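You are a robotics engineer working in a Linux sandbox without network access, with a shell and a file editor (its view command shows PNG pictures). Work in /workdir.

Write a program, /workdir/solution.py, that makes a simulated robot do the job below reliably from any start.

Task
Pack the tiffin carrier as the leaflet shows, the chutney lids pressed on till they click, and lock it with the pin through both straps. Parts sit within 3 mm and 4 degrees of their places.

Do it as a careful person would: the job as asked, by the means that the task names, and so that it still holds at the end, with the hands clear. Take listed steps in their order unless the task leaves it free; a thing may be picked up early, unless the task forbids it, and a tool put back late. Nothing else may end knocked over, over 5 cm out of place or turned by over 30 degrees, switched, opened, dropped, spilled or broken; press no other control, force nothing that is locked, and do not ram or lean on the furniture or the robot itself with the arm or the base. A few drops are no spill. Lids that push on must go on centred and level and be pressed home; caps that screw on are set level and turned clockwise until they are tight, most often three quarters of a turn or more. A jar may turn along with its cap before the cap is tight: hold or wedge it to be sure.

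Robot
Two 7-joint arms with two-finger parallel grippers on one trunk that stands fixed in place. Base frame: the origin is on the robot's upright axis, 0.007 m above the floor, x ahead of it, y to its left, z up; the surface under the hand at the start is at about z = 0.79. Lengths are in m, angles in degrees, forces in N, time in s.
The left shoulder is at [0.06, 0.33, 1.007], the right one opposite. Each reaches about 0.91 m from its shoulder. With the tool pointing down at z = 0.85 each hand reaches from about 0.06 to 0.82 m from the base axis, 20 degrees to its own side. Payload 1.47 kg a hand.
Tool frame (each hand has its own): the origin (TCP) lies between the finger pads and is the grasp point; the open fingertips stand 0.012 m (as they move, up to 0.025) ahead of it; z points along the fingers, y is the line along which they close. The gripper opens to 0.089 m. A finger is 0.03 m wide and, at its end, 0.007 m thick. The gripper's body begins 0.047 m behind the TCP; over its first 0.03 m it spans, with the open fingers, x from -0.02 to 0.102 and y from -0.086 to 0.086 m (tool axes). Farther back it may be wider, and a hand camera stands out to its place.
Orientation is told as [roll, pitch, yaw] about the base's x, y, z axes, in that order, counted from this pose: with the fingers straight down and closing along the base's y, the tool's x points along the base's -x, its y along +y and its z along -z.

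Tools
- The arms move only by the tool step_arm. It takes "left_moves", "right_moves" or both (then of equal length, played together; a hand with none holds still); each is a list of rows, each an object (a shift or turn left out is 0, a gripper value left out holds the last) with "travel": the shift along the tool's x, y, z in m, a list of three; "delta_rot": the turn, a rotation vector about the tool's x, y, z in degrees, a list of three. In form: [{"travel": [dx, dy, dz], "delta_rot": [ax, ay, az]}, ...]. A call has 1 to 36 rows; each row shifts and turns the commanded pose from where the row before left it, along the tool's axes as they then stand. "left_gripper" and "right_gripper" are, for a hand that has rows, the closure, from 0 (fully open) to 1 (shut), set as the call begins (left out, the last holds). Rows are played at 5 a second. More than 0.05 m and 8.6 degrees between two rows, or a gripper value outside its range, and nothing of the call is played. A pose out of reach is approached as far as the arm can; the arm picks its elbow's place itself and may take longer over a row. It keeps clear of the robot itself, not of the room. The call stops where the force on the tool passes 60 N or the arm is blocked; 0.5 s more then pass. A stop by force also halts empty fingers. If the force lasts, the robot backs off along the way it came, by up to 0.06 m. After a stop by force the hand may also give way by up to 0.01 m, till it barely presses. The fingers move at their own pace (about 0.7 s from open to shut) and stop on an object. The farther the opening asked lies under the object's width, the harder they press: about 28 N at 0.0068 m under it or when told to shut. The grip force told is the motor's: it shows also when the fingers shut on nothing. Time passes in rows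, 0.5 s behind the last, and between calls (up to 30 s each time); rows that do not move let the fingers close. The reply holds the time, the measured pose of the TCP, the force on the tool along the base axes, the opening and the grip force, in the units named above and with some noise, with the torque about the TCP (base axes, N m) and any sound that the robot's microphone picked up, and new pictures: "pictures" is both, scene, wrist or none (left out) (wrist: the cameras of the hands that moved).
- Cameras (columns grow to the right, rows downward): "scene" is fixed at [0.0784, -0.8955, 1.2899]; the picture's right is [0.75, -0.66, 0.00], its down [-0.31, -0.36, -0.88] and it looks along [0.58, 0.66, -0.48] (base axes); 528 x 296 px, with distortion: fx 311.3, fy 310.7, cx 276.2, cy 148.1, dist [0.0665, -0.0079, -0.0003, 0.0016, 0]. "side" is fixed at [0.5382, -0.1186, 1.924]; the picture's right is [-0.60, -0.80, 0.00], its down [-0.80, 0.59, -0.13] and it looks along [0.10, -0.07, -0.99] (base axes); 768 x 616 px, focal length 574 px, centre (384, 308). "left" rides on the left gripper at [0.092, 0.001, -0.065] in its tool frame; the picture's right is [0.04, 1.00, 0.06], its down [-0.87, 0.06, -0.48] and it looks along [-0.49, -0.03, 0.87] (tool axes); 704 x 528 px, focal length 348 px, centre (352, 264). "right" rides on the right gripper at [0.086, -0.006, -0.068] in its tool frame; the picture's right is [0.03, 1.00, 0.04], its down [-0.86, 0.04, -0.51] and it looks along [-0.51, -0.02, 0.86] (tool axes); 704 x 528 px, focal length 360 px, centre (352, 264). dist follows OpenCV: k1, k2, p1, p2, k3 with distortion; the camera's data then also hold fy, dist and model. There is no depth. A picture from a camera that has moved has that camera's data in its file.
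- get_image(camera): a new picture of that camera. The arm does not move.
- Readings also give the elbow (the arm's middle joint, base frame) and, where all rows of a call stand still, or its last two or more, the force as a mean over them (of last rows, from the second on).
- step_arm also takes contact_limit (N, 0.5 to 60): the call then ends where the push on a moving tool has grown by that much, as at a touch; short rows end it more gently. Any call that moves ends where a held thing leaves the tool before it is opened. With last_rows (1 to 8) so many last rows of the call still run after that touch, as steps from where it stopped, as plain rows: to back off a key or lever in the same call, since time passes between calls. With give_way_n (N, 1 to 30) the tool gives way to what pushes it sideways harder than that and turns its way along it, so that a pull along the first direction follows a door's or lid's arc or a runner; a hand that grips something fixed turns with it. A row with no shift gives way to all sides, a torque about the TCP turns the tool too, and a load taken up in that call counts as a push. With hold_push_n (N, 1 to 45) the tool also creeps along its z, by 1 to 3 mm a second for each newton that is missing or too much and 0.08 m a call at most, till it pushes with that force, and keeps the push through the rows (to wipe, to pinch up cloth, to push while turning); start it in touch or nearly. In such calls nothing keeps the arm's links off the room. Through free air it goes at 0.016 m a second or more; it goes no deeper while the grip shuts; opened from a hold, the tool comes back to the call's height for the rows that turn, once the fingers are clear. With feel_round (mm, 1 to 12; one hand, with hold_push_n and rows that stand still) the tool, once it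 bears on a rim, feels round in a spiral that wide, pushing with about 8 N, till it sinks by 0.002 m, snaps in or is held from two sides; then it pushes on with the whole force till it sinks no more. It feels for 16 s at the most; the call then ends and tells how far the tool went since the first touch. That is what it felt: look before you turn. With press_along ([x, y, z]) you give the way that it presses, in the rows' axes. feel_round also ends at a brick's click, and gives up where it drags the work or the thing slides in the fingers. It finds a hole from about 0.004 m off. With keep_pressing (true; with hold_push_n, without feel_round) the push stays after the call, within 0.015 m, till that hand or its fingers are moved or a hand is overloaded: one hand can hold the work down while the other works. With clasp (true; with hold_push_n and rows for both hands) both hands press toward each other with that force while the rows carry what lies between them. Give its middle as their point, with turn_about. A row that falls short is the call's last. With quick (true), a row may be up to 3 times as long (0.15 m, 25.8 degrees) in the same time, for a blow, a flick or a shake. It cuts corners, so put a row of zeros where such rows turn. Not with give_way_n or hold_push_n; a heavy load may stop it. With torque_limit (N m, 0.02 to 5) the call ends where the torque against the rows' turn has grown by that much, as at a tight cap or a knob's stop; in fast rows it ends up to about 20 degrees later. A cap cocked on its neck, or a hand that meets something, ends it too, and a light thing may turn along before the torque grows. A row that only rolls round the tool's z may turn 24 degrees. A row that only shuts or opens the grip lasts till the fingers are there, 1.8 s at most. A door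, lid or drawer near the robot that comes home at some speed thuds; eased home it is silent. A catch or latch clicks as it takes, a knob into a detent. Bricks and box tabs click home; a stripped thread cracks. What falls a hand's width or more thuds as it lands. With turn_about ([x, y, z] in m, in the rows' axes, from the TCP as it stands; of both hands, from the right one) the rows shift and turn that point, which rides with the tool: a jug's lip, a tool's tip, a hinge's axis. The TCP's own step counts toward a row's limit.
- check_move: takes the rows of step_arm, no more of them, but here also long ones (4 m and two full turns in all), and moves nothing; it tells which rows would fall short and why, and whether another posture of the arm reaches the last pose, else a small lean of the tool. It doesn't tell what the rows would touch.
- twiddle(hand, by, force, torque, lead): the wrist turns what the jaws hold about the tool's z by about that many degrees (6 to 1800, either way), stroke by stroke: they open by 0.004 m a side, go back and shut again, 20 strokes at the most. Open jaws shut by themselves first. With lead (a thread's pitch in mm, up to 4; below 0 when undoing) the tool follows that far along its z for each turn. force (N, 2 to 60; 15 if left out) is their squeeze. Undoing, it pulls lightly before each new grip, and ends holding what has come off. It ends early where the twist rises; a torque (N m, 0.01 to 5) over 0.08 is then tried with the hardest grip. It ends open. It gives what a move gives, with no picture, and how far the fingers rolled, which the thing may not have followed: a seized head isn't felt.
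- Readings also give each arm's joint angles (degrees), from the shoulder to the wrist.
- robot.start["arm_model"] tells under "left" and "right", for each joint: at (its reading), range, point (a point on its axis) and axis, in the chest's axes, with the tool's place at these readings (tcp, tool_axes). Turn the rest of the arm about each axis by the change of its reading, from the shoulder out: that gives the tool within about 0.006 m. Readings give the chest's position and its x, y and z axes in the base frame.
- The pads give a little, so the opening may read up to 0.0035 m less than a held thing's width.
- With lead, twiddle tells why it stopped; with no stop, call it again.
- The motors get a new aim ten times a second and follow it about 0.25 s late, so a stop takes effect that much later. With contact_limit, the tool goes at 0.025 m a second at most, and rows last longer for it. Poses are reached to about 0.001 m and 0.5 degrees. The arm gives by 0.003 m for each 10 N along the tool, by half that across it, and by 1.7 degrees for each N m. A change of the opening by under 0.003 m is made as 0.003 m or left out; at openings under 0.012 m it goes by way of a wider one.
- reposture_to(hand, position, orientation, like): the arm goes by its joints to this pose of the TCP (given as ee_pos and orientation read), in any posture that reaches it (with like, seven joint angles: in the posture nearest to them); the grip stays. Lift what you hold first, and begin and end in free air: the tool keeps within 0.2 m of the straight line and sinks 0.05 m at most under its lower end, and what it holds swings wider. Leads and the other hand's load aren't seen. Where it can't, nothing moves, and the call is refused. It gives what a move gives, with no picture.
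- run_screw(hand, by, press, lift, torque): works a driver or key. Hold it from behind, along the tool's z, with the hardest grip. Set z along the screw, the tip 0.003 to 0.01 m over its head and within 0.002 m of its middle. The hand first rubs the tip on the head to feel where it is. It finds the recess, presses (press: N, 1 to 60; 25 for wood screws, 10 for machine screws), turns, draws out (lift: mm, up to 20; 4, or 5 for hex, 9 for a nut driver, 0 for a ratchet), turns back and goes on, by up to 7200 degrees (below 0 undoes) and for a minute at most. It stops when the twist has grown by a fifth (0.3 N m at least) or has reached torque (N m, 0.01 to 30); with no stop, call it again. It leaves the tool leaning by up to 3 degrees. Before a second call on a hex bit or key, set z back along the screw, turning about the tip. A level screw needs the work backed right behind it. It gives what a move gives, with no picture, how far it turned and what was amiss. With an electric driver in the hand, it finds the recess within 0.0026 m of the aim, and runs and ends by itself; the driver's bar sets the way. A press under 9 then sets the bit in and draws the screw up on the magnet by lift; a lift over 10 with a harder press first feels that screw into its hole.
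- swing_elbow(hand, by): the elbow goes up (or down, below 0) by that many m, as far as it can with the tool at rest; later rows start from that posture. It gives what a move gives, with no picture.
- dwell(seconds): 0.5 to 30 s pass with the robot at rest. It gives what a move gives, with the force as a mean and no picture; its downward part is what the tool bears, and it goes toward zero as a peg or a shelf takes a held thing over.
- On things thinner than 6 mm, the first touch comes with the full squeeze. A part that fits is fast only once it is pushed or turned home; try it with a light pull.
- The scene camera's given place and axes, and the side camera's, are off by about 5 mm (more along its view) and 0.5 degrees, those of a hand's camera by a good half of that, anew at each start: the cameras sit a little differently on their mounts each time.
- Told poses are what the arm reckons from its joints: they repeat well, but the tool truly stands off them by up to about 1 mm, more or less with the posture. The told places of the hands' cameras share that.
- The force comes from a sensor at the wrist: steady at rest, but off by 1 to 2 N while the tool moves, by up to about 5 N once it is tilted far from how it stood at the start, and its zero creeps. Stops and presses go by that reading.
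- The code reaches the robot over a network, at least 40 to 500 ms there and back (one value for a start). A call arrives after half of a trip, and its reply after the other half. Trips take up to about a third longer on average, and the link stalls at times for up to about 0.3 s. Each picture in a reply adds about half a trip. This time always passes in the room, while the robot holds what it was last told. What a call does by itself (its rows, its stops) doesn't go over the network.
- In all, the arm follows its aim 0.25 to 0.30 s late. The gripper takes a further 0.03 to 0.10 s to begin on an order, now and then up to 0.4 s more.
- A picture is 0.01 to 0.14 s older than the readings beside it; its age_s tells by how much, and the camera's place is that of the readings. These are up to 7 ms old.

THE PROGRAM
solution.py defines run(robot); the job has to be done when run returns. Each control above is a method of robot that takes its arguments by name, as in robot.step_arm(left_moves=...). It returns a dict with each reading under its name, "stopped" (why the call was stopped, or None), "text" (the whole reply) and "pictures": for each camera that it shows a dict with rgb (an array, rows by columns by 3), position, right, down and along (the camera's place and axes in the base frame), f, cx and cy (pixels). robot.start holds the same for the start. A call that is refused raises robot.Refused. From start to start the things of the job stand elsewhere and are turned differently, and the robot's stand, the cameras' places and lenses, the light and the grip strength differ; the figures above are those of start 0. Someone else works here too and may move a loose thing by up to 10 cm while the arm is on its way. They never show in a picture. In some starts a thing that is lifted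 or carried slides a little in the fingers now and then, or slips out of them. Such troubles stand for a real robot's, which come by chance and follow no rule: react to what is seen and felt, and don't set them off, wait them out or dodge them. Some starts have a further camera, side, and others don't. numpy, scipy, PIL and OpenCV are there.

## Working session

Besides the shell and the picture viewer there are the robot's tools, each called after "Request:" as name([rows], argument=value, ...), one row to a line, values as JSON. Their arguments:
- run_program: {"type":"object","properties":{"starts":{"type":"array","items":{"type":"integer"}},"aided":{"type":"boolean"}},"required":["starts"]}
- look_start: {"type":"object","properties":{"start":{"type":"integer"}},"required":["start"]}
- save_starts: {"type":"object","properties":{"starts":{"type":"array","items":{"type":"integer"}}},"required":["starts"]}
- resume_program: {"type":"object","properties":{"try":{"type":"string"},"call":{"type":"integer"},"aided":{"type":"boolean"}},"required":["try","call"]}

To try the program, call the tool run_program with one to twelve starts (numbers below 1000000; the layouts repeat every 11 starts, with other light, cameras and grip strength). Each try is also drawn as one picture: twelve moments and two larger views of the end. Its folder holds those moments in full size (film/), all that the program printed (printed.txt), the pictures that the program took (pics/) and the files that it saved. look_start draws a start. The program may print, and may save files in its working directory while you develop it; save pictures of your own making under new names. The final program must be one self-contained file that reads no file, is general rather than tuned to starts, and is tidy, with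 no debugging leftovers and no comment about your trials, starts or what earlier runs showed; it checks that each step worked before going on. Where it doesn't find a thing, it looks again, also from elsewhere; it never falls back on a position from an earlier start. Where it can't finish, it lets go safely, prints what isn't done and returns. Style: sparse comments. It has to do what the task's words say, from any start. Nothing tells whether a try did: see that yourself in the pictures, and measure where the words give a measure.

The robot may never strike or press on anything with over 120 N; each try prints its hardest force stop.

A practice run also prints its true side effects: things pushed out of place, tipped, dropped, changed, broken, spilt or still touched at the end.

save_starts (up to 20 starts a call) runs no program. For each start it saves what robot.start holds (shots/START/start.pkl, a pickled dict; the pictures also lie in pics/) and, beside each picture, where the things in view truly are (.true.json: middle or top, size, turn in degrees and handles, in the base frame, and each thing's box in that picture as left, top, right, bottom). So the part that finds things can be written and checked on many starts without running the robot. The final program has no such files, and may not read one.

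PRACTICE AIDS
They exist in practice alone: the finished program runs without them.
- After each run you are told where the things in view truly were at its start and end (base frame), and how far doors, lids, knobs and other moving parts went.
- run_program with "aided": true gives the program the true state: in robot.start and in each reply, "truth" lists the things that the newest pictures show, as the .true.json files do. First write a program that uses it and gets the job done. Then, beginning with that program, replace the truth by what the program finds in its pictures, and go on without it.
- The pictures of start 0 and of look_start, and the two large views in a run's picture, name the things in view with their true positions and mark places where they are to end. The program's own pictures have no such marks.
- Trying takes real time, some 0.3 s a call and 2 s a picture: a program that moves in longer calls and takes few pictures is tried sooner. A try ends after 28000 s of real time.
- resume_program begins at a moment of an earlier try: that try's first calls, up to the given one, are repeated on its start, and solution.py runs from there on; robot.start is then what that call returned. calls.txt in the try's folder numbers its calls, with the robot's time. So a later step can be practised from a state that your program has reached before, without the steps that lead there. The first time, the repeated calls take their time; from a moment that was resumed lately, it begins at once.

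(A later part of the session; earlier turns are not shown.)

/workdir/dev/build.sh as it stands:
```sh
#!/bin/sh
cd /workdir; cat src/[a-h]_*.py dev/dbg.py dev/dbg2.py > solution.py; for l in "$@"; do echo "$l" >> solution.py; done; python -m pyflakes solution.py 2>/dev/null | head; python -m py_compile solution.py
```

View /workdir/runs/051_start602/film.png

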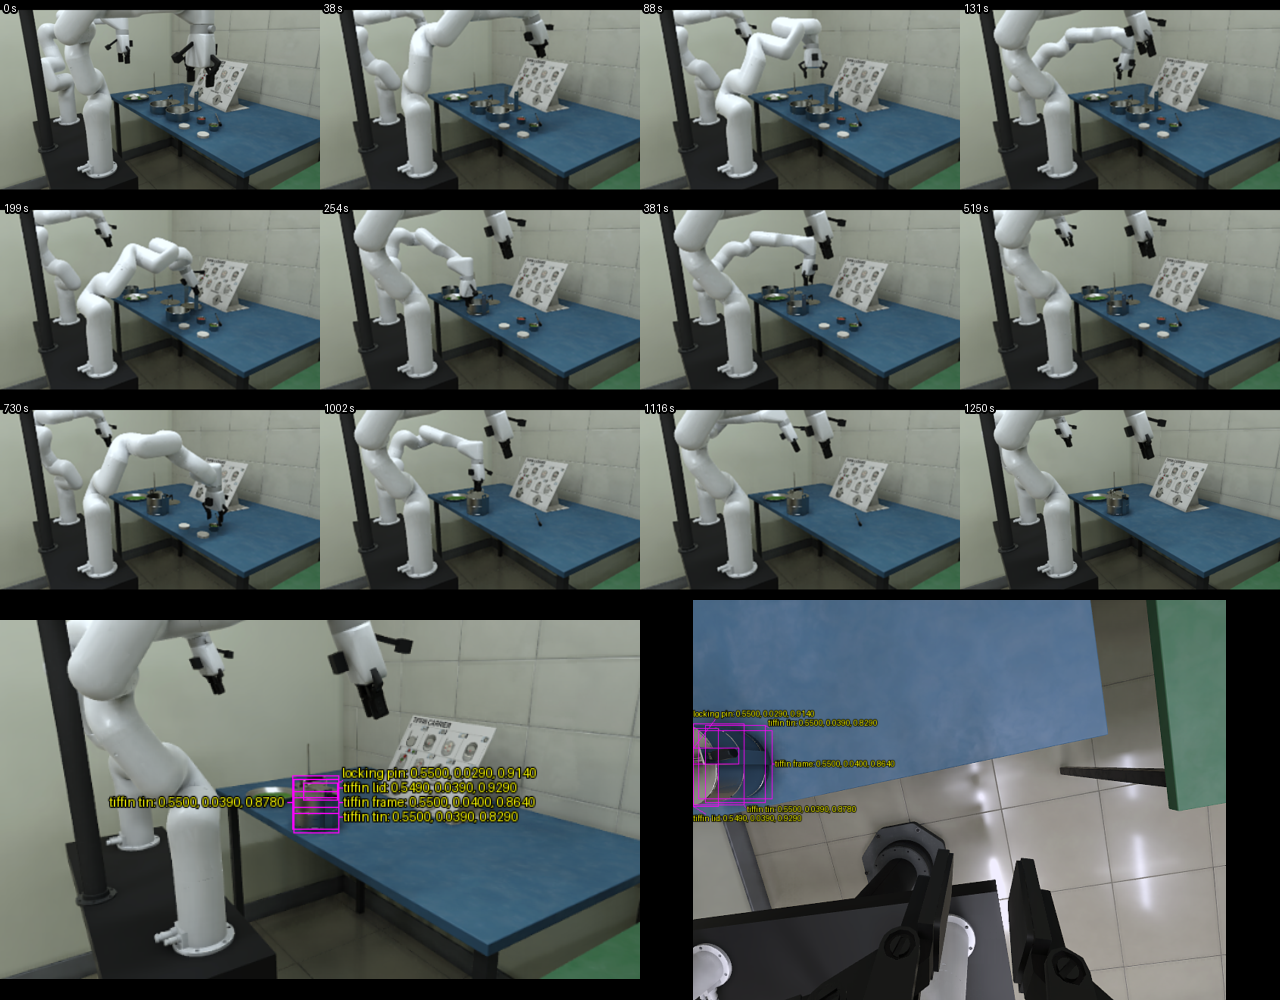

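```bash
cd /workdir && sh dev/build.sh "MOST_SNAGS = 10" && ls runs/051_start602/pics | wc -l && ls runs/051_start602/pics | tail -80 | tr '\n' ' '
```

```text
274
403_left.json 403_left.png 408_left.json 408_left.png 410_left.json 410_left.png 420_left.json 420_left.png 422_left.json 422_left.png 424_left.json 424_left.png 426_left.json 426_left.png 438_left.json 438_left.png 440_left.json 440_left.png 442_left.json 442_left.png 444_left.json 444_left.png 455_left.json 455_left.png 457_left.json 457_left.png 459_left.json 459_left.png 461_left.json 461_left.png 473_left.json 473_left.png 475_left.json 475_left.png 477_left.json 477_left.png 479_left.json 479_left.png 493_left.json 493_left.png 495_left.json 495_left.png 498_left.json 498_left.png 500_left.json 500_left.png 503_right.json 503_right.png 505_right.json 505_right.png 507_right.json 507_right.png 509_right.json 509_right.png 511_right.json 511_right.png 513_right.json 513_right.png 515_right.json 515_right.png 517_right.json 517_right.png 519_right.json 519_right.png 526_left.json 526_left.png 528_left.json 528_left.png 534_left.json 534_left.png 536_left.json 536_left.png 545_right.json 545_right.png 548_right.json 548_right.png 551_right.json 551_right.png 555_right.json 555_right.png 
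```

Request:
run_program(starts=[602,608], aided=true)

```text
start 602: the program ran to its end; ended at 1068 s after 429 calls; force stops 0; side effects: none; picture: runs/052_start602/film.png
truly, at the start (base frame, m): tiffin frame middle [0.778, -0.014, 0.864], turned -102.0 degrees; tiffin tin middle [0.574, 0.039, 0.823], turned 174.0 degrees; tiffin tin middle [0.593, -0.124, 0.823], turned -160.0 degrees; idli middle [0.617, 0.376, 0.812], turned 39.0 degrees; idli middle [0.556, 0.449, 0.812], turned -40.0 degrees; idli middle [0.541, 0.373, 0.812], turned 152.0 degrees; mint chutney pot middle [0.649, -0.372, 0.811], turned -175.0 degrees; tomato chutney pot middle [0.659, -0.26, 0.811], turned -178.0 degrees; tiffin lid middle [0.736, 0.177, 0.824], turned -56.0 degrees; locking pin middle [0.775, -0.273, 0.802], turned -126.0 degrees; chutney pot lid middle [0.541, -0.259, 0.803], turned 164.0 degrees; chutney pot lid middle [0.554, -0.4, 0.803], turned -164.0 degrees
truly, at the end (base frame, m): tiffin frame middle [0.55, 0.04, 0.864], turned -90.0 degrees; tiffin tin middle [0.55, 0.04, 0.878], turned 156.0 degrees; tiffin tin middle [0.551, 0.04, 0.829], turned -60.0 degrees; idli middle [0.534, 0.069, 0.818], turned 179.0 degrees; idli middle [0.584, 0.04, 0.818], turned -140.0 degrees; idli middle [0.533, 0.01, 0.818], turned -9.0 degrees; mint chutney pot middle [0.518, 0.04, 0.87], turned -175.0 degrees; tomato chutney pot middle [0.582, 0.041, 0.87], turned 152.0 degrees; tiffin lid middle [0.55, 0.039, 0.929], turned -90.0 degrees; locking pin middle [0.55, 0.03, 0.914], turned -89.0 degrees; chutney pot lid middle [0.582, 0.041, 0.883], turned 165.0 degrees; chutney pot lid middle [0.518, 0.04, 0.883], turned -163.0 degrees
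Snag: the tin is not where it was
The carrier is packed and locked.

start 608: the program ran to its end; ended at 1117 s after 436 calls; force stops 0; side effects: none; picture: runs/052_start608/film.png
truly, at the start (base frame, m): tiffin frame middle [0.71, -0.216, 0.847], turned -95.0 degrees; tiffin tin middle [0.563, -0.045, 0.807], turned 160.0 degrees; tiffin tin middle [0.75, -0.053, 0.807], turned 155.0 degrees; idli middle [0.686, 0.21, 0.797], turned 124.0 degrees; idli middle [0.625, 0.262, 0.797], turned -81.0 degrees; idli middle [0.622, 0.19, 0.797], turned 80.0 degrees; mint chutney pot middle [0.595, -0.439, 0.795], turned 145.0 degrees; tomato chutney pot middle [0.551, -0.563, 0.795], turned -160.0 degrees; tiffin lid middle [0.516, -0.23, 0.808], turned -67.0 degrees; locking pin middle [0.708, -0.471, 0.787], turned -145.0 degrees; chutney pot lid middle [0.484, -0.359, 0.787], turned -161.0 degrees; chutney pot lid middle [0.463, -0.476, 0.787], turned 139.0 degrees; steel idli dish middle [0.649, 0.211, 0.792], turned 172.0 degrees
truly, at the end (base frame, m): tiffin frame middle [0.592, 0.001, 0.847], turned -89.0 degrees; tiffin tin middle [0.593, 0.001, 0.861], turned 158.0 degrees; tiffin tin middle [0.592, 0.001, 0.813], turned 165.0 degrees; idli middle [0.575, 0.03, 0.802], turned -167.0 degrees; idli middle [0.625, 0.002, 0.802], turned 165.0 degrees; idli middle [0.577, -0.028, 0.802], turned -74.0 degrees; mint chutney pot middle [0.561, 0.001, 0.853], turned -157.0 degrees; tomato chutney pot middle [0.624, 0.002, 0.853], turned -159.0 degrees; tiffin lid middle [0.592, 0.0, 0.911], turned -89.0 degrees; locking pin middle [0.592, -0.009, 0.896], turned -89.0 degrees; chutney pot lid middle [0.624, 0.002, 0.865], turned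 149.0 degrees; chutney pot lid middle [0.561, 0.001, 0.865], turned 133.0 degrees
Snag: the lid slipped in the fingers
The carrier is packed and locked.
```

```bash
cd /workdir && cp dev/final_051.py solution.py && for r in runs/052_*; do echo $r; sed -n '/===== the lid$/,/===== the pin/p' $r/log.txt | grep -E "^(=====|> (in_place|take_off|seat|pick|set_aside)|< (in_place|SNAG|lower))|down|fit lid.*tilt [0-9]\.[1-9]|fit lid.*tilt [1-9]" | cut -c1-175; done
```

```text
runs/052_start602
===== the lid
> in_place [355] tin  2.5000
    down v096 [0.67, 0.67] play [0.8 0.3] top d [ 0.4 -0.4  0.7] tilt 0.0/0 frame 0.82 d [-0.3 -0.7  0.4] yaw -89.9 -90.0 eye [ 13.  27. 281.]
< in_place True
> in_place [359] cap  1.5000
    down v098 [0.67, 0.67] play [0.7 0.2] top d [ 0.1 -0.4  0.7] tilt 0.0/0 frame 0.84 d [-0.6 -0.6  0.4] yaw -89.9 -90.0 eye [ 14.  27. 281.]
< in_place True
> in_place [361] cap  1.5000
    down v099 [0.68, 0.68] play [0.7 0.2] top d [ 0.2 -0.4  0.7] tilt 0.0/0 frame 0.85 d [-0.6 -0.6  0.4] yaw -89.9 -90.0 eye [ 14.  27. 281.]
< in_place True
> pick [363] lid (left tilt14 ([0.7367 0.1767 0.7967] )) 0.0120
> seat [375] left 
< lower -0.0002
> in_place [382] lid  1.8500
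    down v104 [0.75, 0.75] play [ 0.5 -0.3] top d [ 0.2  0.4 -0.8] tilt 0.0/0 frame 0.92 d [-0.3 -0.3  0.4] yaw -90.0 -90.0 eye [ 13.  26. 282.]
    fit lid solid 0.66 moved [ 0.2  0.1 -0.3] [0.2 0.8 0. ] TRUTH d [ 0.8  0.5 -1.1] tilt 0.9/0 v105
< in_place True
===== the pin
runs/052_start608
===== the lid
> in_place [316] tin  2.5000
    down v082 [0.88, 0.88] play [ 1.3 -0.2] top d [-0.6 -0.3  0.2] tilt 0.0/0 frame 0.82 d [-0.9 -0.1  0.2] yaw -89.1 -89.0 eye [  7. -19. 283.]
< in_place True
> in_place [320] cap  1.5000
    down v084 [0.72, 0.72] play [1.3 0.8] top d [-0.5 -0.2  0.2] tilt 0.0/0 frame 0.96 d [-0.8 -1.   0.2] yaw -89.1 -89.0 eye [  8.  31. 281.]
< in_place True
> in_place [322] cap  1.5000
    down v085 [0.72, 0.72] play [1.5 0.9] top d [-0.4 -0.1  0.2] tilt 0.0/0 frame 0.95 d [-1.  -1.   0.2] yaw -89.2 -89.0 eye [  8.  31. 281.]
< in_place True
> pick [324] lid (right tilt0 ([ 0.5157 -0.2313  0.7807] )) 0.0120
< SNAG fetch the lid slipped in the fingers
< SNAG pack the lid slipped in the fingers
< SNAG cover the lid slipped in the fingers
    down v096 [0.89, 0.89] play [1.4 0.3] top d [ 0.  -0.7  0.2] tilt 0.0/0 frame 0.83 d [-0.4 -1.   0.2] yaw -89.1 -89.0 eye [ 27.  -0. 330.]
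===== the lid
> in_place [359] tin  2.5000
    down v097 [0.88, 0.88] play [1.3 0.2] top d [-0.2 -0.7  0.2] tilt 0.0/0 frame 0.77 d [-0.5 -0.9  0.2] yaw -88.9 -89.0 eye [ 28.   0. 329.]
< in_place True
> in_place [363] cap  1.5000
    down v099 [0.87, 0.87] play [1.5 0.5] top d [-0.1 -0.9  0.2] tilt 0.0/0 frame 0.92 d [-0.6 -1.4  0.2] yaw -89.2 -89.0 eye [-17.   3. 283.]
< in_place True
> in_place [365] cap  1.5000
    down v100 [0.88, 0.88] play [1.3 0.3] top d [-0.2 -0.7  0.2] tilt 0.0/0 frame 0.96 d [-0.4 -1.   0.2] yaw -89.1 -89.0 eye [-16.   2. 283.]
< in_place True
> pick [367] lid (right tilt0 ([ 0.5176 -0.233   0.7807] )) 0.0120
> seat [379] right 
< lower 0.0000
> in_place [386] lid  1.8500
    down v105 [0.91, 0.91] play [ 0.4 -0.6] top d [ 0.3 -1.  -0.2] tilt 0.0/0 frame 0.95 d [-0.1 -1.4  0.2] yaw -88.7 -89.0 eye [-17.   1. 283.]
    fit lid solid 0.68 moved [0.1 0.2 0.5] [-0.   0.7 -0. ] TRUTH d [ 0.8 -0.8  0.2] tilt 0.7/0 v106
< in_place True
===== the pin
```

```bash
cd /workdir && cat dev/common.py | head -60; cat runs/051_start602/pics/422_left.json; sed -n 1,187p src/b_view.py
```

```text
import glob,pickle,sys,time
for _f in sorted(glob.glob('/workdir/src/[a-y]_*.py')): exec(compile(open(_f).read(),_f,'exec'))
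np.set_printoptions(precision=4,suppress=True,linewidth=200)
def load(run,n): return pickle.load(open(f'/workdir/runs/{run}/{n}.pkl','rb'))
def views_of(run,pat,lenses):
    out=[]
    for f in sorted(glob.glob(f'/workdir/runs/{run}/{pat}.pkl')):
        d=pickle.load(open(f,'rb')); v=View(d,lenses[d['hand']],d['p'],d['R'],d['w']); v.name=f.split('/')[-1][:-4]; v.truth=d['truth']; v.hand=d['hand']; out.append(v)
    return out
def setup(run):
    lenses={'left':Lens(),'right':Lens()}
    S=views_of(run,'s_*',lenses)
    for l in lenses.values(): l.learn_table([v for v in S if v.lens is l])
    return lenses,S
def montage(ims,k=3,scale=.7,name='a'):
    ims=list(ims)
    while len(ims)%k: ims.append(ims[0]*0)
    M=np.vstack([np.hstack(ims[i:i+k]) for i in range(0,len(ims),k)])
    cv2.imwrite(f'/workdir/v/{name}.png',cv2.resize(M,None,fx=scale,fy=scale,interpolation=cv2.INTER_AREA))
def bgr(v): return np.clip(v.rgb[...,::-1],0,255).astype(np.uint8).copy()
NAME={'tin':'tiffin tin','lid':'tiffin lid','frame':'tiffin frame','cap':'chutney pot lid','idli':'idli','pin':'locking pin'}
def calibrated(k):
    run=f'007_start{k}'; lenses,S=setup(run); T=load(run,'truth'); C=views_of(run,'c_*',lenses)
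    fr=T['tiffin frame'][0]; z0=fr['foot_top_z'][0]; s=fr['size'][0]/.128
    tr=[(n,t) for n in ('tin','lid','frame') for t in T[NAME[n]]]
    rings=[Thing('ring',np.r_[t['centre'][:2],z0+s*MM*PROFILE[n][0][1]],s) for n,t in tr]
    calibrate(S+C,rings)
    s=np.mean([r.scale*59/PROFILE[n][0][0] for r,(n,t) in zip(rings,tr)])
    z0=np.mean([r.p[2]-s*MM*PROFILE[n][0][1] for r,(n,t) in zip(rings,tr)])
    return lenses,S,C,views_of(run,'h_*',lenses),T,z0,s
def draw(im,v,th,col=(0,255,255),zoom=1,org=(0,0)):
    for (P,_,_),cue in th.outlines(v):
        for u in v.project(th.world(P)): cv2.circle(im,tuple((((u-org+.5)*zoom-.5)*16).astype(int)),12,col,-1,cv2.LINE_AA,4)
    return im
def zoomed(v,ths,half=None,size=480):
    uv=np.concatenate([v.project(th.world(P)) for th in ths for (P,_,_),_ in th.outlines(v)]); uv=np.clip(uv,0,[703,527])
    c=((uv.min(0)+uv.max(0))/2).round(); half=half or int((uv.max(0)-uv.min(0)).max()*.55+8)
    im=cv2.resize(cv2.getRectSubPix(bgr(v),(2*half,2*half),(c[0]-.5,c[1]-.5)),(size,size),interpolation=cv2.INTER_CUBIC)
    for th in ths: draw(im,v,th,(255,0,255),size/2/half,c-half)
    return im
def vload(run,n,lenses=None):
    d=load(run,n if isinstance(n,str) else 'v%03d'%n); d['rgb']=cv2.imdecode(d['rgb'],1)
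    if lenses: lens=lenses[d['hand']]
    else: lens=Lens(); vars(lens).update(d['lens']); lens.error=np.r_[d['err'],0,0,0][:9]
    v=View(d,lens,d['p'],d['R'],d['w']); v.truth=d['truth']; v.hand=d['hand']; v.name=str(n); return v
def survey_views(k):
    lenses={'left':Lens(),'right':Lens()}
    S=[vload(f'008_start{k}',i,lenses) for i in range(8)]
    for l in lenses.values(): l.learn_table([v for v in S if v.lens is l])
    return lenses,S,load(f'007_start{k%11}','truth')
def state_of(run,n):
    d,lenses,done=load(run,'state%d'%n); sc=Scene(); th=d.pop('things'); d.pop('grid'); vars(sc).update(d)
    for t in th:
        T=Thing(t['kind'],t['p'],t['scale']); t.pop('hull'); vars(T).update(t); sc.things.append(T)
    return sc
def first_sweep(run):
    lenses={'left':Lens(),'right':Lens()}
    for i in (14,15,16,17,18,19,20,21,22,23,24,25,26,27,28,29,30,35,40,45,50,55):
        try: d=load(run,'v%03d'%i)
        except FileNotFoundError: break
{"position": [0.6398, 0.0184, 1.1255], "right": [-0.028, -0.9972, -0.0686], "down": [-0.8538, -0.0118, 0.5206], "along": [-0.52, 0.0731, -0.851], "f": 376.0, "cx": 352.0, "cy": 264.0, "age_s": 0.111}

def warmth(rgb):
    return np.log((rgb[..., 0] + 8) / (rgb[..., 2] + 8))


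def redness(rgb):
    return np.clip(np.log((rgb[..., 0] + 8) / (rgb[..., 1] + 8)) * 2.5 - 0.6, 0, 1)


def greenness(rgb):
    over_blue = np.log((rgb[..., 1] + 8) / (rgb[..., 2] + 8))
    over_red = np.log((rgb[..., 1] + 8) / (rgb[..., 0] + 8))
    return np.clip(np.minimum(over_blue * 3 - 0.7, over_red * 8 + 1), 0, 1)


def sample(image, uv):
    flat = uv.reshape(-1, uv.shape[-2], 2).astype(np.float32)
    out = cv2.remap(image, flat[..., 0], flat[..., 1], cv2.INTER_LINEAR)
    return out.reshape(uv.shape[:-1] + image.shape[2:])


class Lens:
    """What is learnt about one hand camera: how the table looks in it and how far its told pose is off."""

    def __init__(self):
        # The shift and turn on its bracket, then the shift of the whole hand.
        self.error = np.zeros(9)
        self.table, self.light = -0.4, 105.0

    def learn_table(self, views):
        pixels = np.concatenate([v.rgb[::6, ::6].reshape(-1, 3) for v in views])
        bluish = (pixels[:, 2] > pixels[:, 0] + 6) & (pixels[:, 2] > 55) & (pixels[:, 0] < 150)
        if bluish.any():
            self.table, self.light = float(np.median(warmth(pixels[bluish]))), float(np.median(pixels[bluish, 2]))

    def solid(self, rgb):
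        """1 where a colour is not the table's, its shadow's or its mirror image's."""
        return np.clip((warmth(rgb) - self.table - 0.14) / 0.22, 0, 1)

    def dark(self, rgb):
        return np.clip((0.68 - np.maximum(rgb[..., 1], rgb[..., 2]) / self.light) / 0.25, 0, 1)


class View:
    def __init__(self, picture, lens, p, R, width):
        rgb = picture['rgb']
        self.f = picture['f']
        self.centre = np.array([picture['cx'], picture['cy']]) - 0.5
        if 'dist' in picture:
            K = np.array([[self.f, 0, self.centre[0]], [0, self.f, self.centre[1]], [0, 0, 1]])
            told = K + np.diag([0, picture['fy'] - self.f, 0])
            rgb = cv2.undistort(rgb, told, np.array(picture['dist'], float), None, K)
        self.rgb = cv2.GaussianBlur(rgb.astype(np.float32), (0, 0), 0.7)
        self.told_eye = np.array(picture['position'], float)
        self.told_axes = np.array([picture['right'], picture['down'], picture['along']], float).T
        self.lens, self.told_p, self.R, self.width = lens, p - lens.error[6:], R, width
        self.refresh()

    def refresh(self):
        shift, spin, offset = self.lens.error.reshape(3, 3)
        self.p, self.eye = self.told_p + offset, self.told_eye + self.told_axes @ shift + offset
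        self.axes = self.told_axes @ turn(np.degrees(spin))
        self.clear = np.zeros(self.rgb.shape[:2], np.float32)
        self.clear[2:-2, 2:-2] = 1
        for box in finger_boxes(self.width):
            self.paint(self.clear, corners(box) @ self.R.T + self.p, 0, 6 if self.lens.error.any() else 22)

    def project(self, points):
        local = (points - self.eye) @ self.axes
        return self.centre + self.f * local[..., :2] / np.maximum(local[..., 2:], 0.01)

    def ray(self, uv):
        uv = (np.asarray(uv, float) - self.centre) / self.f
        return np.concatenate([uv, np.ones_like(uv[..., :1])], -1) @ self.axes.T

    def lift(self, point, z):
        """Where the sight line through a point passes the height z."""
        return self.eye + (point - self.eye) * (z - self.eye[2]) / (point[..., 2:] - self.eye[2])

    def paint(self, image, points, value, grow=0):
        hull = cv2.convexHull(np.clip(self.project(points), -9000, 9000).round().astype(np.int32))
        cv2.fillConvexPoly(image, hull, value)
        if grow:
            cv2.polylines(image, [hull], True, value, 2 * grow)

    def hide(self, thing):
        self.paint(self.clear, thing.outline_points(), 0, 4)

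    def cue(self, name):
        """The colour mix that falls across such an edge, and the test for its inner side."""
        return {
            'solid': ((1, 0, -math.exp(self.lens.table - 0.1)), self.lens.solid),
            'red': ((1, -1.1, 0), redness),
            'green': ((0, 1, -1.1), greenness),
            'dark': ((0, -0.3, -0.7), lambda rgb: -1.7 * np.log(rgb[..., 2] + 6)),
            'on leaf': ((0, -0.25, 1), lambda rgb: (1 - greenness(rgb)) * (1 - self.lens.dark(rgb))),
        }[name]

    def differ(self, inner, outer, cue):
        a, b = sample(self.rgb, inner), sample(self.rgb, outer)
        if cue in ('any', 'bright'):
            return np.clip((norm(a - b) - 4) / 25, 0, 1)
        inside = self.cue(cue)[1]
        return np.clip(inside(a) - inside(b), -1, 1)

    def edges(self, uv, normal, reach, cue):
        """Along each normal, the offset of the best edge within reach and how good it is."""
        t = np.arange(-math.ceil(reach) - 4, math.ceil(reach) + 4.1, 0.5)
        rgb = sample(self.rgb, uv[:, None] + t[:, None] * normal[:, None])
        fall = -ndimage.gaussian_filter1d(rgb, 1.6, axis=1, order=1) * 2
        if cue in ('any', 'bright', 'dim'):
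            strength, quality, clear = {'any': norm(fall) / 1.7, 'bright': fall.mean(-1), 'dim': -fall.mean(-1)}[cue], 1.0, 6
        else:
            mix, inside = self.cue(cue)
            strength, level, clear = fall @ np.array(mix), inside(rgb), 1.5
            quality = np.clip(np.maximum(np.roll(level, 3, 1), np.roll(level, 6, 1)) - np.roll(level, -7, 1), 0, 1)
        before, after = np.roll(strength, 1, 1), np.roll(strength, -1, 1)
        peak = (strength > before) & (strength >= after) & (strength > 0.6) & (abs(t) <= reach)
        score = peak * quality * strength / (abs(strength) + clear)
        at = np.arange(len(uv)), np.argmax(score * np.exp(-0.6 * (t / reach) ** 2), 1)
        bend = np.minimum(before[at] - 2 * strength[at] + after[at], -1e-6)
        return t[at[1]] + np.clip(0.25 * (before[at] - after[at]) / bend, -0.5, 0.5), score[at]


class Grid:
    """A map of the space in front of the robot; rows run along x."""

    def __init__(self, cell, low=(0.2, -0.95), high=(1.2, 0.95)):
        self.cell, self.low = cell, np.array(low)
        self.xy = np.stack(np.meshgrid(*(np.arange(a, b, cell) for a, b in zip(low, high)), indexing='ij'), -1)

    def points(self, z):
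        return np.concatenate([self.xy, np.full(self.xy.shape[:2] + (1,), z)], -1)

    def read(self, image, points):
        index = np.clip(np.round((points[..., :2] - self.low) / self.cell), 0, np.array(image.shape) - 1).astype(int)
        return image[index[..., 0], index[..., 1]]


def disc_peaks(views, cue, radii, z, grid, least):
    """Level discs at height z in the views taken together, as (centre, radius, score), best first."""
    maps = np.zeros((3,) + grid.xy.shape[:2], np.float32)
    for view in views:
        uv = view.project(grid.points(z))
        level = view.rgb.mean(-1) if cue == 'any' else view.cue(cue)[1](view.rgb)
        gx, gy = np.gradient(cv2.GaussianBlur(sample(level, uv), (0, 0), 0.9))
        if cue == 'any':
            # With their angles doubled, rising and falling edges count alike.
            gx, gy = np.array([gy ** 2 - gx ** 2, -2 * gx * gy]) * 0.29 / (gx ** 2 + gy ** 2 + 9)
        seen = cv2.erode((sample(view.clear, uv) > 0.99).astype(np.float32), np.ones((3, 3)))
        maps += np.array([gx, gy, np.ones_like(seen)]) * seen
    scores = []
    for r in np.array(radii) / grid.cell:
        dx, dy = np.mgrid[-int(r + 3):int(r + 4), -int(r + 3):int(r + 4)]
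        ring = np.clip(1.3 - abs(np.hypot(dx, dy) - r), 0, 1)
        out = ((dx + 1j * dy) / r) ** (2 if cue == 'any' else 1)
        gx, gy, seen = (cv2.filter2D(m, -1, ring * k / ring.sum()) for m, k in zip(maps, (out.real, out.imag, 1)))
        scores.append(-(gx + gy) / np.maximum(seen, 0.7) / 0.29)
    best, which = np.max(scores, 0), np.argmax(scores, 0)
    peaks = np.argwhere((best > least) & (best == cv2.dilate(best, np.ones((15, 15)))))
    return sorted(((np.r_[grid.xy[i, j], z], radii[which[i, j]], best[i, j]) for i, j in peaks), key=lambda d: -d[2])


def rings_in(views, radii, z):
    """Level rings that several views agree on, as (centre, radius, support), best first."""
    found = [disc_peaks([v], 'solid', radii, z, Grid(2.5 * MM), 0.5) for v in views]
    guesses = []
    for a, b in itertools.combinations(range(len(views)), 2):
        for (ca, _, _), (cb, _, _) in itertools.product(found[a], found[b]):
            drift = views[a].lift(ca, z + 1) - views[b].lift(cb, z + 1) - (ca - cb)
            rise = -(ca - cb) @ drift / max(drift @ drift, 1e-9)
            if norm(drift) < 0.2 or abs(rise) > 0.25 or norm(ca - cb + rise * drift) > 0.02:
                continue
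            centre = (views[a].lift(ca, z + rise) + views[b].lift(cb, z + rise)) / 2
            same = [((k, i), r * (1 - rise / (v.eye[2] - z)), score) for k, v in enumerate(views)
                    for i, (c, r, score) in enumerate(found[k]) if norm(v.lift(c, z + rise) - centre) < 0.012]
            radius = np.median([r for _, r, _ in same])
            same = [m for m in same if abs(m[1] - radius) < 1.5 * MM + 0.03 * radius]
            if len(same) > 1:
                guesses.append((sum(m[2] for m in same), centre, radius, {m[0] for m in same}))
    rings, used = [], set()
    for support, centre, radius, members in sorted(guesses, key=lambda g: -g[0]):
        if not members & used and all(norm(centre - c) > 0.02 for c, _, _ in rings):
            used |= members
            rings.append((centre, radius, support))
    return rings
```

```bash
cd /workdir && cat src/c_things.py; python - <<'EOF'
import cv2,numpy as np
ims=[cv2.resize(cv2.imread(f'/workdir/runs/051_start602/pics/{n}_left.png'),None,fx=.6,fy=.6) for n in (420,422,438,440,473,475,526,528)]
cv2.imwrite('/tmp/lid602.png',np.vstack([np.hstack(ims[:4]),np.hstack(ims[4:])]))
EOF
```

```text
# Outlines of the round parts: (radius, height) in mm at scale 1.
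PROFILE = {
    'ring': [(59, 0)],
    'tin': [(59.45, 44.3)],
    'lid': [(59.45, 5)],
    'frame': [(59.15, 7.2)],
    'pot': [(20.9, 23.9)],
    'cap': [(24.4, 0.7), (24.6, 8), (24.35, 10.1)],
    'dish': [(81.7, 17.8)],
    'idli': [(20.5, 4.2), (22, 9.3), (21.85, 12.1), (20.5, 13.8)],
}
STRAP_IN, STRAP_OUT, STRAP_HALF, STRAP_TOP = 61, 64, 11.3, 110.3
HOLE_HEIGHT, HOLE_PLAY = 97.2, 1.4
HANDLE_HEIGHT, CAP_TOP = 39.5, 10.7
PIN_HEAD, PIN_TIP = 13, 158
LEAF = 3.7
CLEAR_EDGE = 0.42
# The edges of a wide open finger as the hand's camera sees them: from, to and outward, in the tool frame.
FINGER_EDGES = np.array([((15.45, 51.85, -3), (15.45, 51.85, 9), (1, 1, 0)), ((14.9, 47.8, 10.4), (14.9, 50.5, 10.4), (1, 0, 1)),
                         ((-12, 44.25, 10.15), (11, 44.25, 10.15), (0, -1, 1)),
                         ((-14.75, 44.65, -22), (-14.75, 44.65, 7), (-1, -1, 0))])
# The room that they take: rings (inner radius, outer radius, top) and boxes (from x, to x, half width, top).
RINGS = {
    'tin': [(56, 59, 44.5), (51, 59, 7.5)],
    'lid': [(-59, 59, 6), (-35, 35, 10)],
    'frame': [(-59, 59, 7.2)],
    'pot': [(-21.5, 21.5, 24)],
    'cap': [(-25, 25, 10.7)],
    'dish': [(66.5, 82, 7), (69.5, 82, 11), (72.5, 82, 19.3)],
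    'idli': [(-22, 22, 15), (-17, 17, 19.7)],
}
BOXES = {
    'lid': [(-35, 35, 7, 46)],
    'frame': [(STRAP_IN, STRAP_OUT, STRAP_HALF, STRAP_TOP), (-STRAP_OUT, -STRAP_IN, STRAP_HALF, STRAP_TOP)],
    'pin': [(-PIN_TIP, 0, 3.5, 3.5), (-PIN_HEAD, PIN_HEAD, 7, 7)],
}


def lathe_outline(profile, eye):
    """The silhouette of a turned shape as points, tangents and outward directions."""
    r, z = np.transpose(profile)
    out = heading(np.arange(0, 360, np.clip(norm(eye - UP * z[0]) / r[0], 1.5, 5)))
    spread = (r - (out @ eye)[:, None]) / np.maximum(eye[2] - z, 1)
    k = spread.argmax(1)
    return out * r[k, None] + UP * z[k, None], np.cross(UP, out), out


def line_outline(a, b, out, count):
    points = a + (b - a) * ((np.arange(count) + 0.5) / count)[:, None]
    return points, np.tile(b - a, (count, 1)), np.tile(out, (count, 1))


def rod_outlines(a, b, radius, eye, count):
    out = unit(np.cross(b - a, eye - a))
    return [line_outline(a + k * radius * out, b + k * radius * out, k * out, count) for k in (-1, 1)]


def box_outlines(box, eye, spacing):
    """The edges of an upright box that are seen against the background, its foot left out."""
    lines = []
    for axis, i, j in itertools.product(range(3), (0, 1), (0, 1)):
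        u, v = (axis + 1) % 3, (axis + 2) % 3
        ends, out = np.array(box, float), np.zeros(3)
        ends[:, u], ends[:, v], out[u], out[v] = box[i][u], box[j][v], 2 * i - 1, 2 * j - 1
        facing = (eye - ends[0]) * out > 0
        if facing[u] != facing[v] and out[2] >= 0:
            lines.append(line_outline(*ends, out, 1 + int(norm(ends[1] - ends[0]) / spacing)))
    return lines


def hull_of(kind):
    """Points all round a part, in its own axes."""
    points = [heading(np.arange(0, 360, 15)) * r + UP * z for _, r, top in RINGS.get(kind, []) for z in (0, top)]
    for a, b, half, top in BOXES.get(kind, []):
        low = -top if kind == 'pin' else 0
        points.append(list(itertools.product(np.linspace(a, b, 2 + (b - a) // 15), (-half, half), (low, top / 2, top))))
    return np.concatenate(points + [np.zeros((1, 3))])


def outside(a, b):
    return np.hypot(np.maximum(a, 0), np.maximum(b, 0)) + np.minimum(np.maximum(a, b), 0)


def joined(lines):
    return [np.concatenate(part) for part in zip(*lines)]


class Thing:
    """A part with its pose: p is the middle of its foot."""

    def __init__(self, kind, p, scale, yaw=0.0, cue='solid'):
        self.kind, self.p, self.scale, self.cue = kind, np.array(p, float), scale, cue
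        self.R = turn(UP * yaw)
        self.name = cue + ' pot' if kind == 'pot' else kind
        self.filled, self.packed = 0.0, False
        self.hull = hull_of(kind) * scale * MM

    @property
    def yaw(self):
        return bearing(self.R[:, 0])

    def world(self, points):
        return self.p + np.asarray(points, float) @ self.R.T * self.scale * MM

    def local(self, points):
        return (points - self.p) @ self.R / (self.scale * MM)

    def outline_points(self):
        return self.hull @ self.R.T + self.p

    def distance(self, points):
        """From points to the thing, taken as solid all the way down."""
        x, y, z = np.moveaxis(self.local(points), -1, 0)
        r = np.hypot(x, y)
        pieces = [(np.maximum(a - r, r - b), z - top) for a, b, top in RINGS.get(self.kind, [])]
        pieces += [(outside(np.maximum(a - x, x - b), abs(y) - half), z - top) for a, b, half, top in BOXES.get(self.kind, [])]
        return np.min([outside(*piece) for piece in pieces], 0) * self.scale * MM

    def footprint_distance(self, points):
        if self.kind == 'pin':
            return self.distance(points)
        return norm((points - self.p) * FLAT) - norm(self.hull * FLAT).max()

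    def outlines(self, view):
        eye = self.local(view.eye)
        if self.kind == 'fingers':
            return [(joined([line_outline(*edge * [1, side, 1], 8) for edge in FINGER_EDGES for side in (-1, 1)]), 'dim')]
        if self.kind == 'pin':
            head = rod_outlines(-X * PIN_HEAD, X * PIN_HEAD, 6.5, eye, 14)
            end = X * (PIN_HEAD - 0.6) + UP * 6 * np.sign(PIN_HEAD - eye[0])
            head.append(line_outline(end - 2 * Y, end + 2 * Y, X, 6))
            point = -X * (PIN_TIP + 0.5)
            tip = [line_outline(point + 1.3 * k * Y, point + 8 * X + 2.7 * k * Y, k * Y, 6) for k in (-1, 1)]
            tip.append(line_outline(point - Y / 2, point + Y / 2, -X, 12))
            shaft = rod_outlines(-X * 18, X * (12 - PIN_TIP), 2.7, eye, 40)
            # Over the lid, steel lies on steel.
            return [(joined(head), 'dark'), (joined(tip if self.packed else shaft + tip), 'solid')]
        glare = 0.3 * (self.cue == 'any' and self.kind in ('cap', 'idli'))
        parts = [(lathe_outline(np.subtract(PROFILE[self.kind], (glare, 0)), eye), self.cue)]
        if self.kind == 'tin' and self.cue == 'any':
            outer, inner, floor = (lathe_outline([ring], eye) for ring in ((59, 45), (56, 45), (52.5, 4)))
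            open_to_view = norm((floor[0] + (eye - floor[0]) * 41 / (eye[2] - 4)) * FLAT) < 55
            parts = [(joined([outer, inner, [part[open_to_view] for part in floor]]), 'any')]
        if self.kind == 'lid':
            # On the carrier, the tins lie behind its near edge.
            rim = [part[(parts[0][0][2] @ eye < 59) | (not self.packed)] for part in parts[0][0]]
            ends = [UP * HANDLE_HEIGHT + k * X * 19 for k in (-1, 1)]
            parts = [(rim, self.cue), (joined(rod_outlines(*ends, 6.5, eye, 14)), 'dark')]
        if self.kind == 'frame':
            straps = [line for a, b, half, top in BOXES['frame']
                      for line in box_outlines([[a, -half, max(25, self.filled + 2)], [b, half, top]], eye, 2)]
            # Only their inner faces can be told from the table by colour; the outer ones mirror it.
            parts = parts * (not self.filled) + [(joined(straps), 'solid' if self.filled and norm(eye[:2]) < 60 else 'any')]
        return parts

    def traced(self, view):
        """Each outline as points, their normals in the picture, the px per m across them, and its cue."""
        for (points, tangent, out), cue in self.outlines(view):
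            points = self.world(points)
            across = unit(np.cross(tangent @ self.R.T, points - view.eye))
            across *= np.sign(np.sum(across * (out @ self.R.T), 1))[:, None]
            normal = across @ view.axes[:, :2]
            gain = view.f / np.maximum((points - view.eye) @ view.axes[:, 2], 0.01) / np.maximum(norm(normal), 0.01)
            yield points, unit(normal), across * gain[:, None], cue

    def contrast(self, views, shifts=np.zeros((1, 3)), which=slice(None)):
        """How well the outlines match the views with the thing shifted by each of these."""
        total, count = 0.0, 0.0
        for view in views:
            for points, normal, gain, cue in list(self.traced(view))[which]:
                uv, gap = view.project(points + shifts[:, None]), normal * np.maximum(1.8, 1.3 * MM * norm(gain))[:, None]
                seen = sample(view.clear, uv) > 0.99
                total, count = total + np.sum(seen * view.differ(uv - gap, uv + gap, cue), 1), count + seen.sum(1)
        return total / np.maximum(count, 35)

    def seek(self, views, span, reluctance=3):
        """Jumps to the best match within `span` mm, sideways."""
        shifts = Grid(1.5 * MM, [-span * MM] * 2, [span * MM] * 2).points(0).reshape(-1, 3)
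        shifts = shifts[norm(shifts) <= span * MM]
        self.p = self.p + shifts[np.argmax(self.contrast(views, shifts) - reluctance * norm(shifts))]

    def spin(self, views, yaws):
        """Takes the turn at which its handle, straps or shaft match best; returns the match."""
        scores = []
        for yaw in yaws:
            self.R = turn(UP * yaw)
            scores.append(self.contrast(views, which=slice(-1, None))[0])
        self.R = turn(UP * yaws[np.argmax(scores)])
        return max(scores)

    def measure(self, view, reach):
        """Outline points in view, px per m across the outline, px to the edge found, its quality."""
        rows = [np.zeros((0, 8))]
        for points, normal, gain, cue in self.traced(view):
            uv = view.project(points)
            seen = (sample(view.clear, uv) > 0.99) | (self.kind == 'fingers')
            if seen.any():
                span = max(2.0, reach * np.median(norm(gain[seen])))
                rows.append(np.c_[(points[seen], gain[seen]) + view.edges(uv[seen], normal[seen], span, cue)])
        rows = np.concatenate(rows)
        return rows[:, :3], rows[:, 3:6], rows[:, 6], rows[:, 7]

    def fit(self, views, reach, shift=(20, 20, 0), twist=(0, 0, 0), about=None):
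        """Fits the pose to the views and returns the share of the outline found.

        It may change by about `shift` mm and `twist` degrees, along the axes and round the point of `about`.
        """
        sigma, total = np.r_[np.multiply(shift, MM), np.radians(twist)] / 2, np.zeros(6)
        pivot, axes = about or (self.p, np.eye(3))
        for span in np.r_[np.geomspace(reach, 1.2, 5), 1.2]:
            points, gain, offset, quality = map(np.concatenate, zip(*(self.measure(v, span * MM) for v in views)))
            if len(points) < 15:
                return 0.0
            step = robust_solve(np.c_[gain @ axes, np.cross(points - pivot, gain) @ axes], offset, quality, sigma, -total,
                                0.7 + span * MM * np.median(norm(gain)) / 3)
            spin, total = turn(np.degrees(axes @ step[3:])), total + step
            self.p, self.R = pivot + axes @ step[:3] + spin @ (self.p - pivot), spin @ self.R
            pivot = pivot + axes @ step[:3]
        return float(np.mean((quality > 0.25) & (abs(offset) < 1 + 0.4 * MM * norm(gain))))

    def sight(self, view):
        """Moves a small thing to the clearest disc near it and tells whether there is one; on steel, faint edges are everywhere."""
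        (radius, top), found = np.multiply(max(PROFILE[self.kind]), self.scale * MM), []
        peaks = disc_peaks([view], self.cue, [radius], self.p[2] + top, Grid(MM, self.p[:2] - 0.06, self.p[:2] + 0.06), 0.15)
        for p in [self.p] + [centre - UP * top for centre, _, _ in peaks if norm((centre - self.p) * FLAT) < radius][:4]:
            twin = copy.copy(self)
            twin.p = p
            if twin.fit([view], 4, (8, 8, 0)):
                _, gain, offset, quality = twin.measure(view, 1.2 * MM)
                found.append((np.mean(quality * (abs(offset) < 1 + 0.4 * MM * norm(gain))), twin.p))
        sharpness, self.p = max([(CLEAR_EDGE, self.p)] + found, key=lambda f: f[0])
        return sharpness > CLEAR_EDGE


def robust_solve(J, offset, quality, sigma, pull, tolerance):
    """Least squares with outliers damped; the prior draws the answer to `pull` within `sigma`."""
    x = np.zeros(len(sigma))
    A = J * sigma
    for width in np.geomspace(max(tolerance, 1.5 * np.median(abs(offset))), tolerance, 6):
        w = quality / (1 + ((offset - A @ x) / width) ** 2) ** 2
        x = np.linalg.solve(A.T @ (A * w[:, None]) + np.eye(len(x)), A.T @ (w * offset) + pull / np.maximum(sigma, 1e-12))
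    return x * sigma


def calibrate(views, rings):
    """Adjusts the rings and the cameras' errors till all the views agree, also with the open fingers in them."""
    lenses = list({id(v.lens): v.lens for v in views}.values())
    base = 9 * len(lenses)
    spread = np.r_[np.array([2.5, 2.5, 5]) * MM, [0.005] * 3, [MM] * 3] / 4
    sigma = np.r_[np.tile(spread, len(lenses)), np.tile([0.02, 0.02, 0.02, 0.2], len(rings))]
    for reach in (14, 9, 5, 3, 2, 1.5):
        rows = []
        for view in views:
            fingers = Thing('fingers', view.p, 1)
            fingers.R = view.R
            for k, thing in enumerate(rings + [fingers] * (view.width > OPEN - 0.5 * MM and reach < 4)):
                points, gain, offset, quality = thing.measure(view, reach * MM)
                J, i = np.zeros((len(points), len(sigma))), 9 * lenses.index(view.lens)
                J[:, i:i + 6] = -np.c_[gain @ view.axes, np.cross(points - view.eye, gain) @ view.axes]
                if thing is not fingers:
                    J[:, i + 6:i + 9] = -gain
                    J[:, base + 4 * k:base + 4 * k + 4] = np.c_[gain, np.sum(gain * (points - thing.p), 1) / thing.scale]
                rows.append(np.c_[J, offset, quality])
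        rows = np.concatenate(rows)
        pull = np.r_[-np.concatenate([lens.error for lens in lenses]), np.zeros(4 * len(rings))]
        step = robust_solve(rows[:, :-2], rows[:, -2], rows[:, -1], sigma, pull, 0.7 + reach / 4)
        for lens, change in zip(lenses, step[:base].reshape(-1, 9)):
            lens.error += change
        for ring, change in zip(rings, step[base:].reshape(-1, 4)):
            ring.p, ring.scale = ring.p + change[:3], ring.scale + change[3]
        for view in views:
            view.refresh()
```

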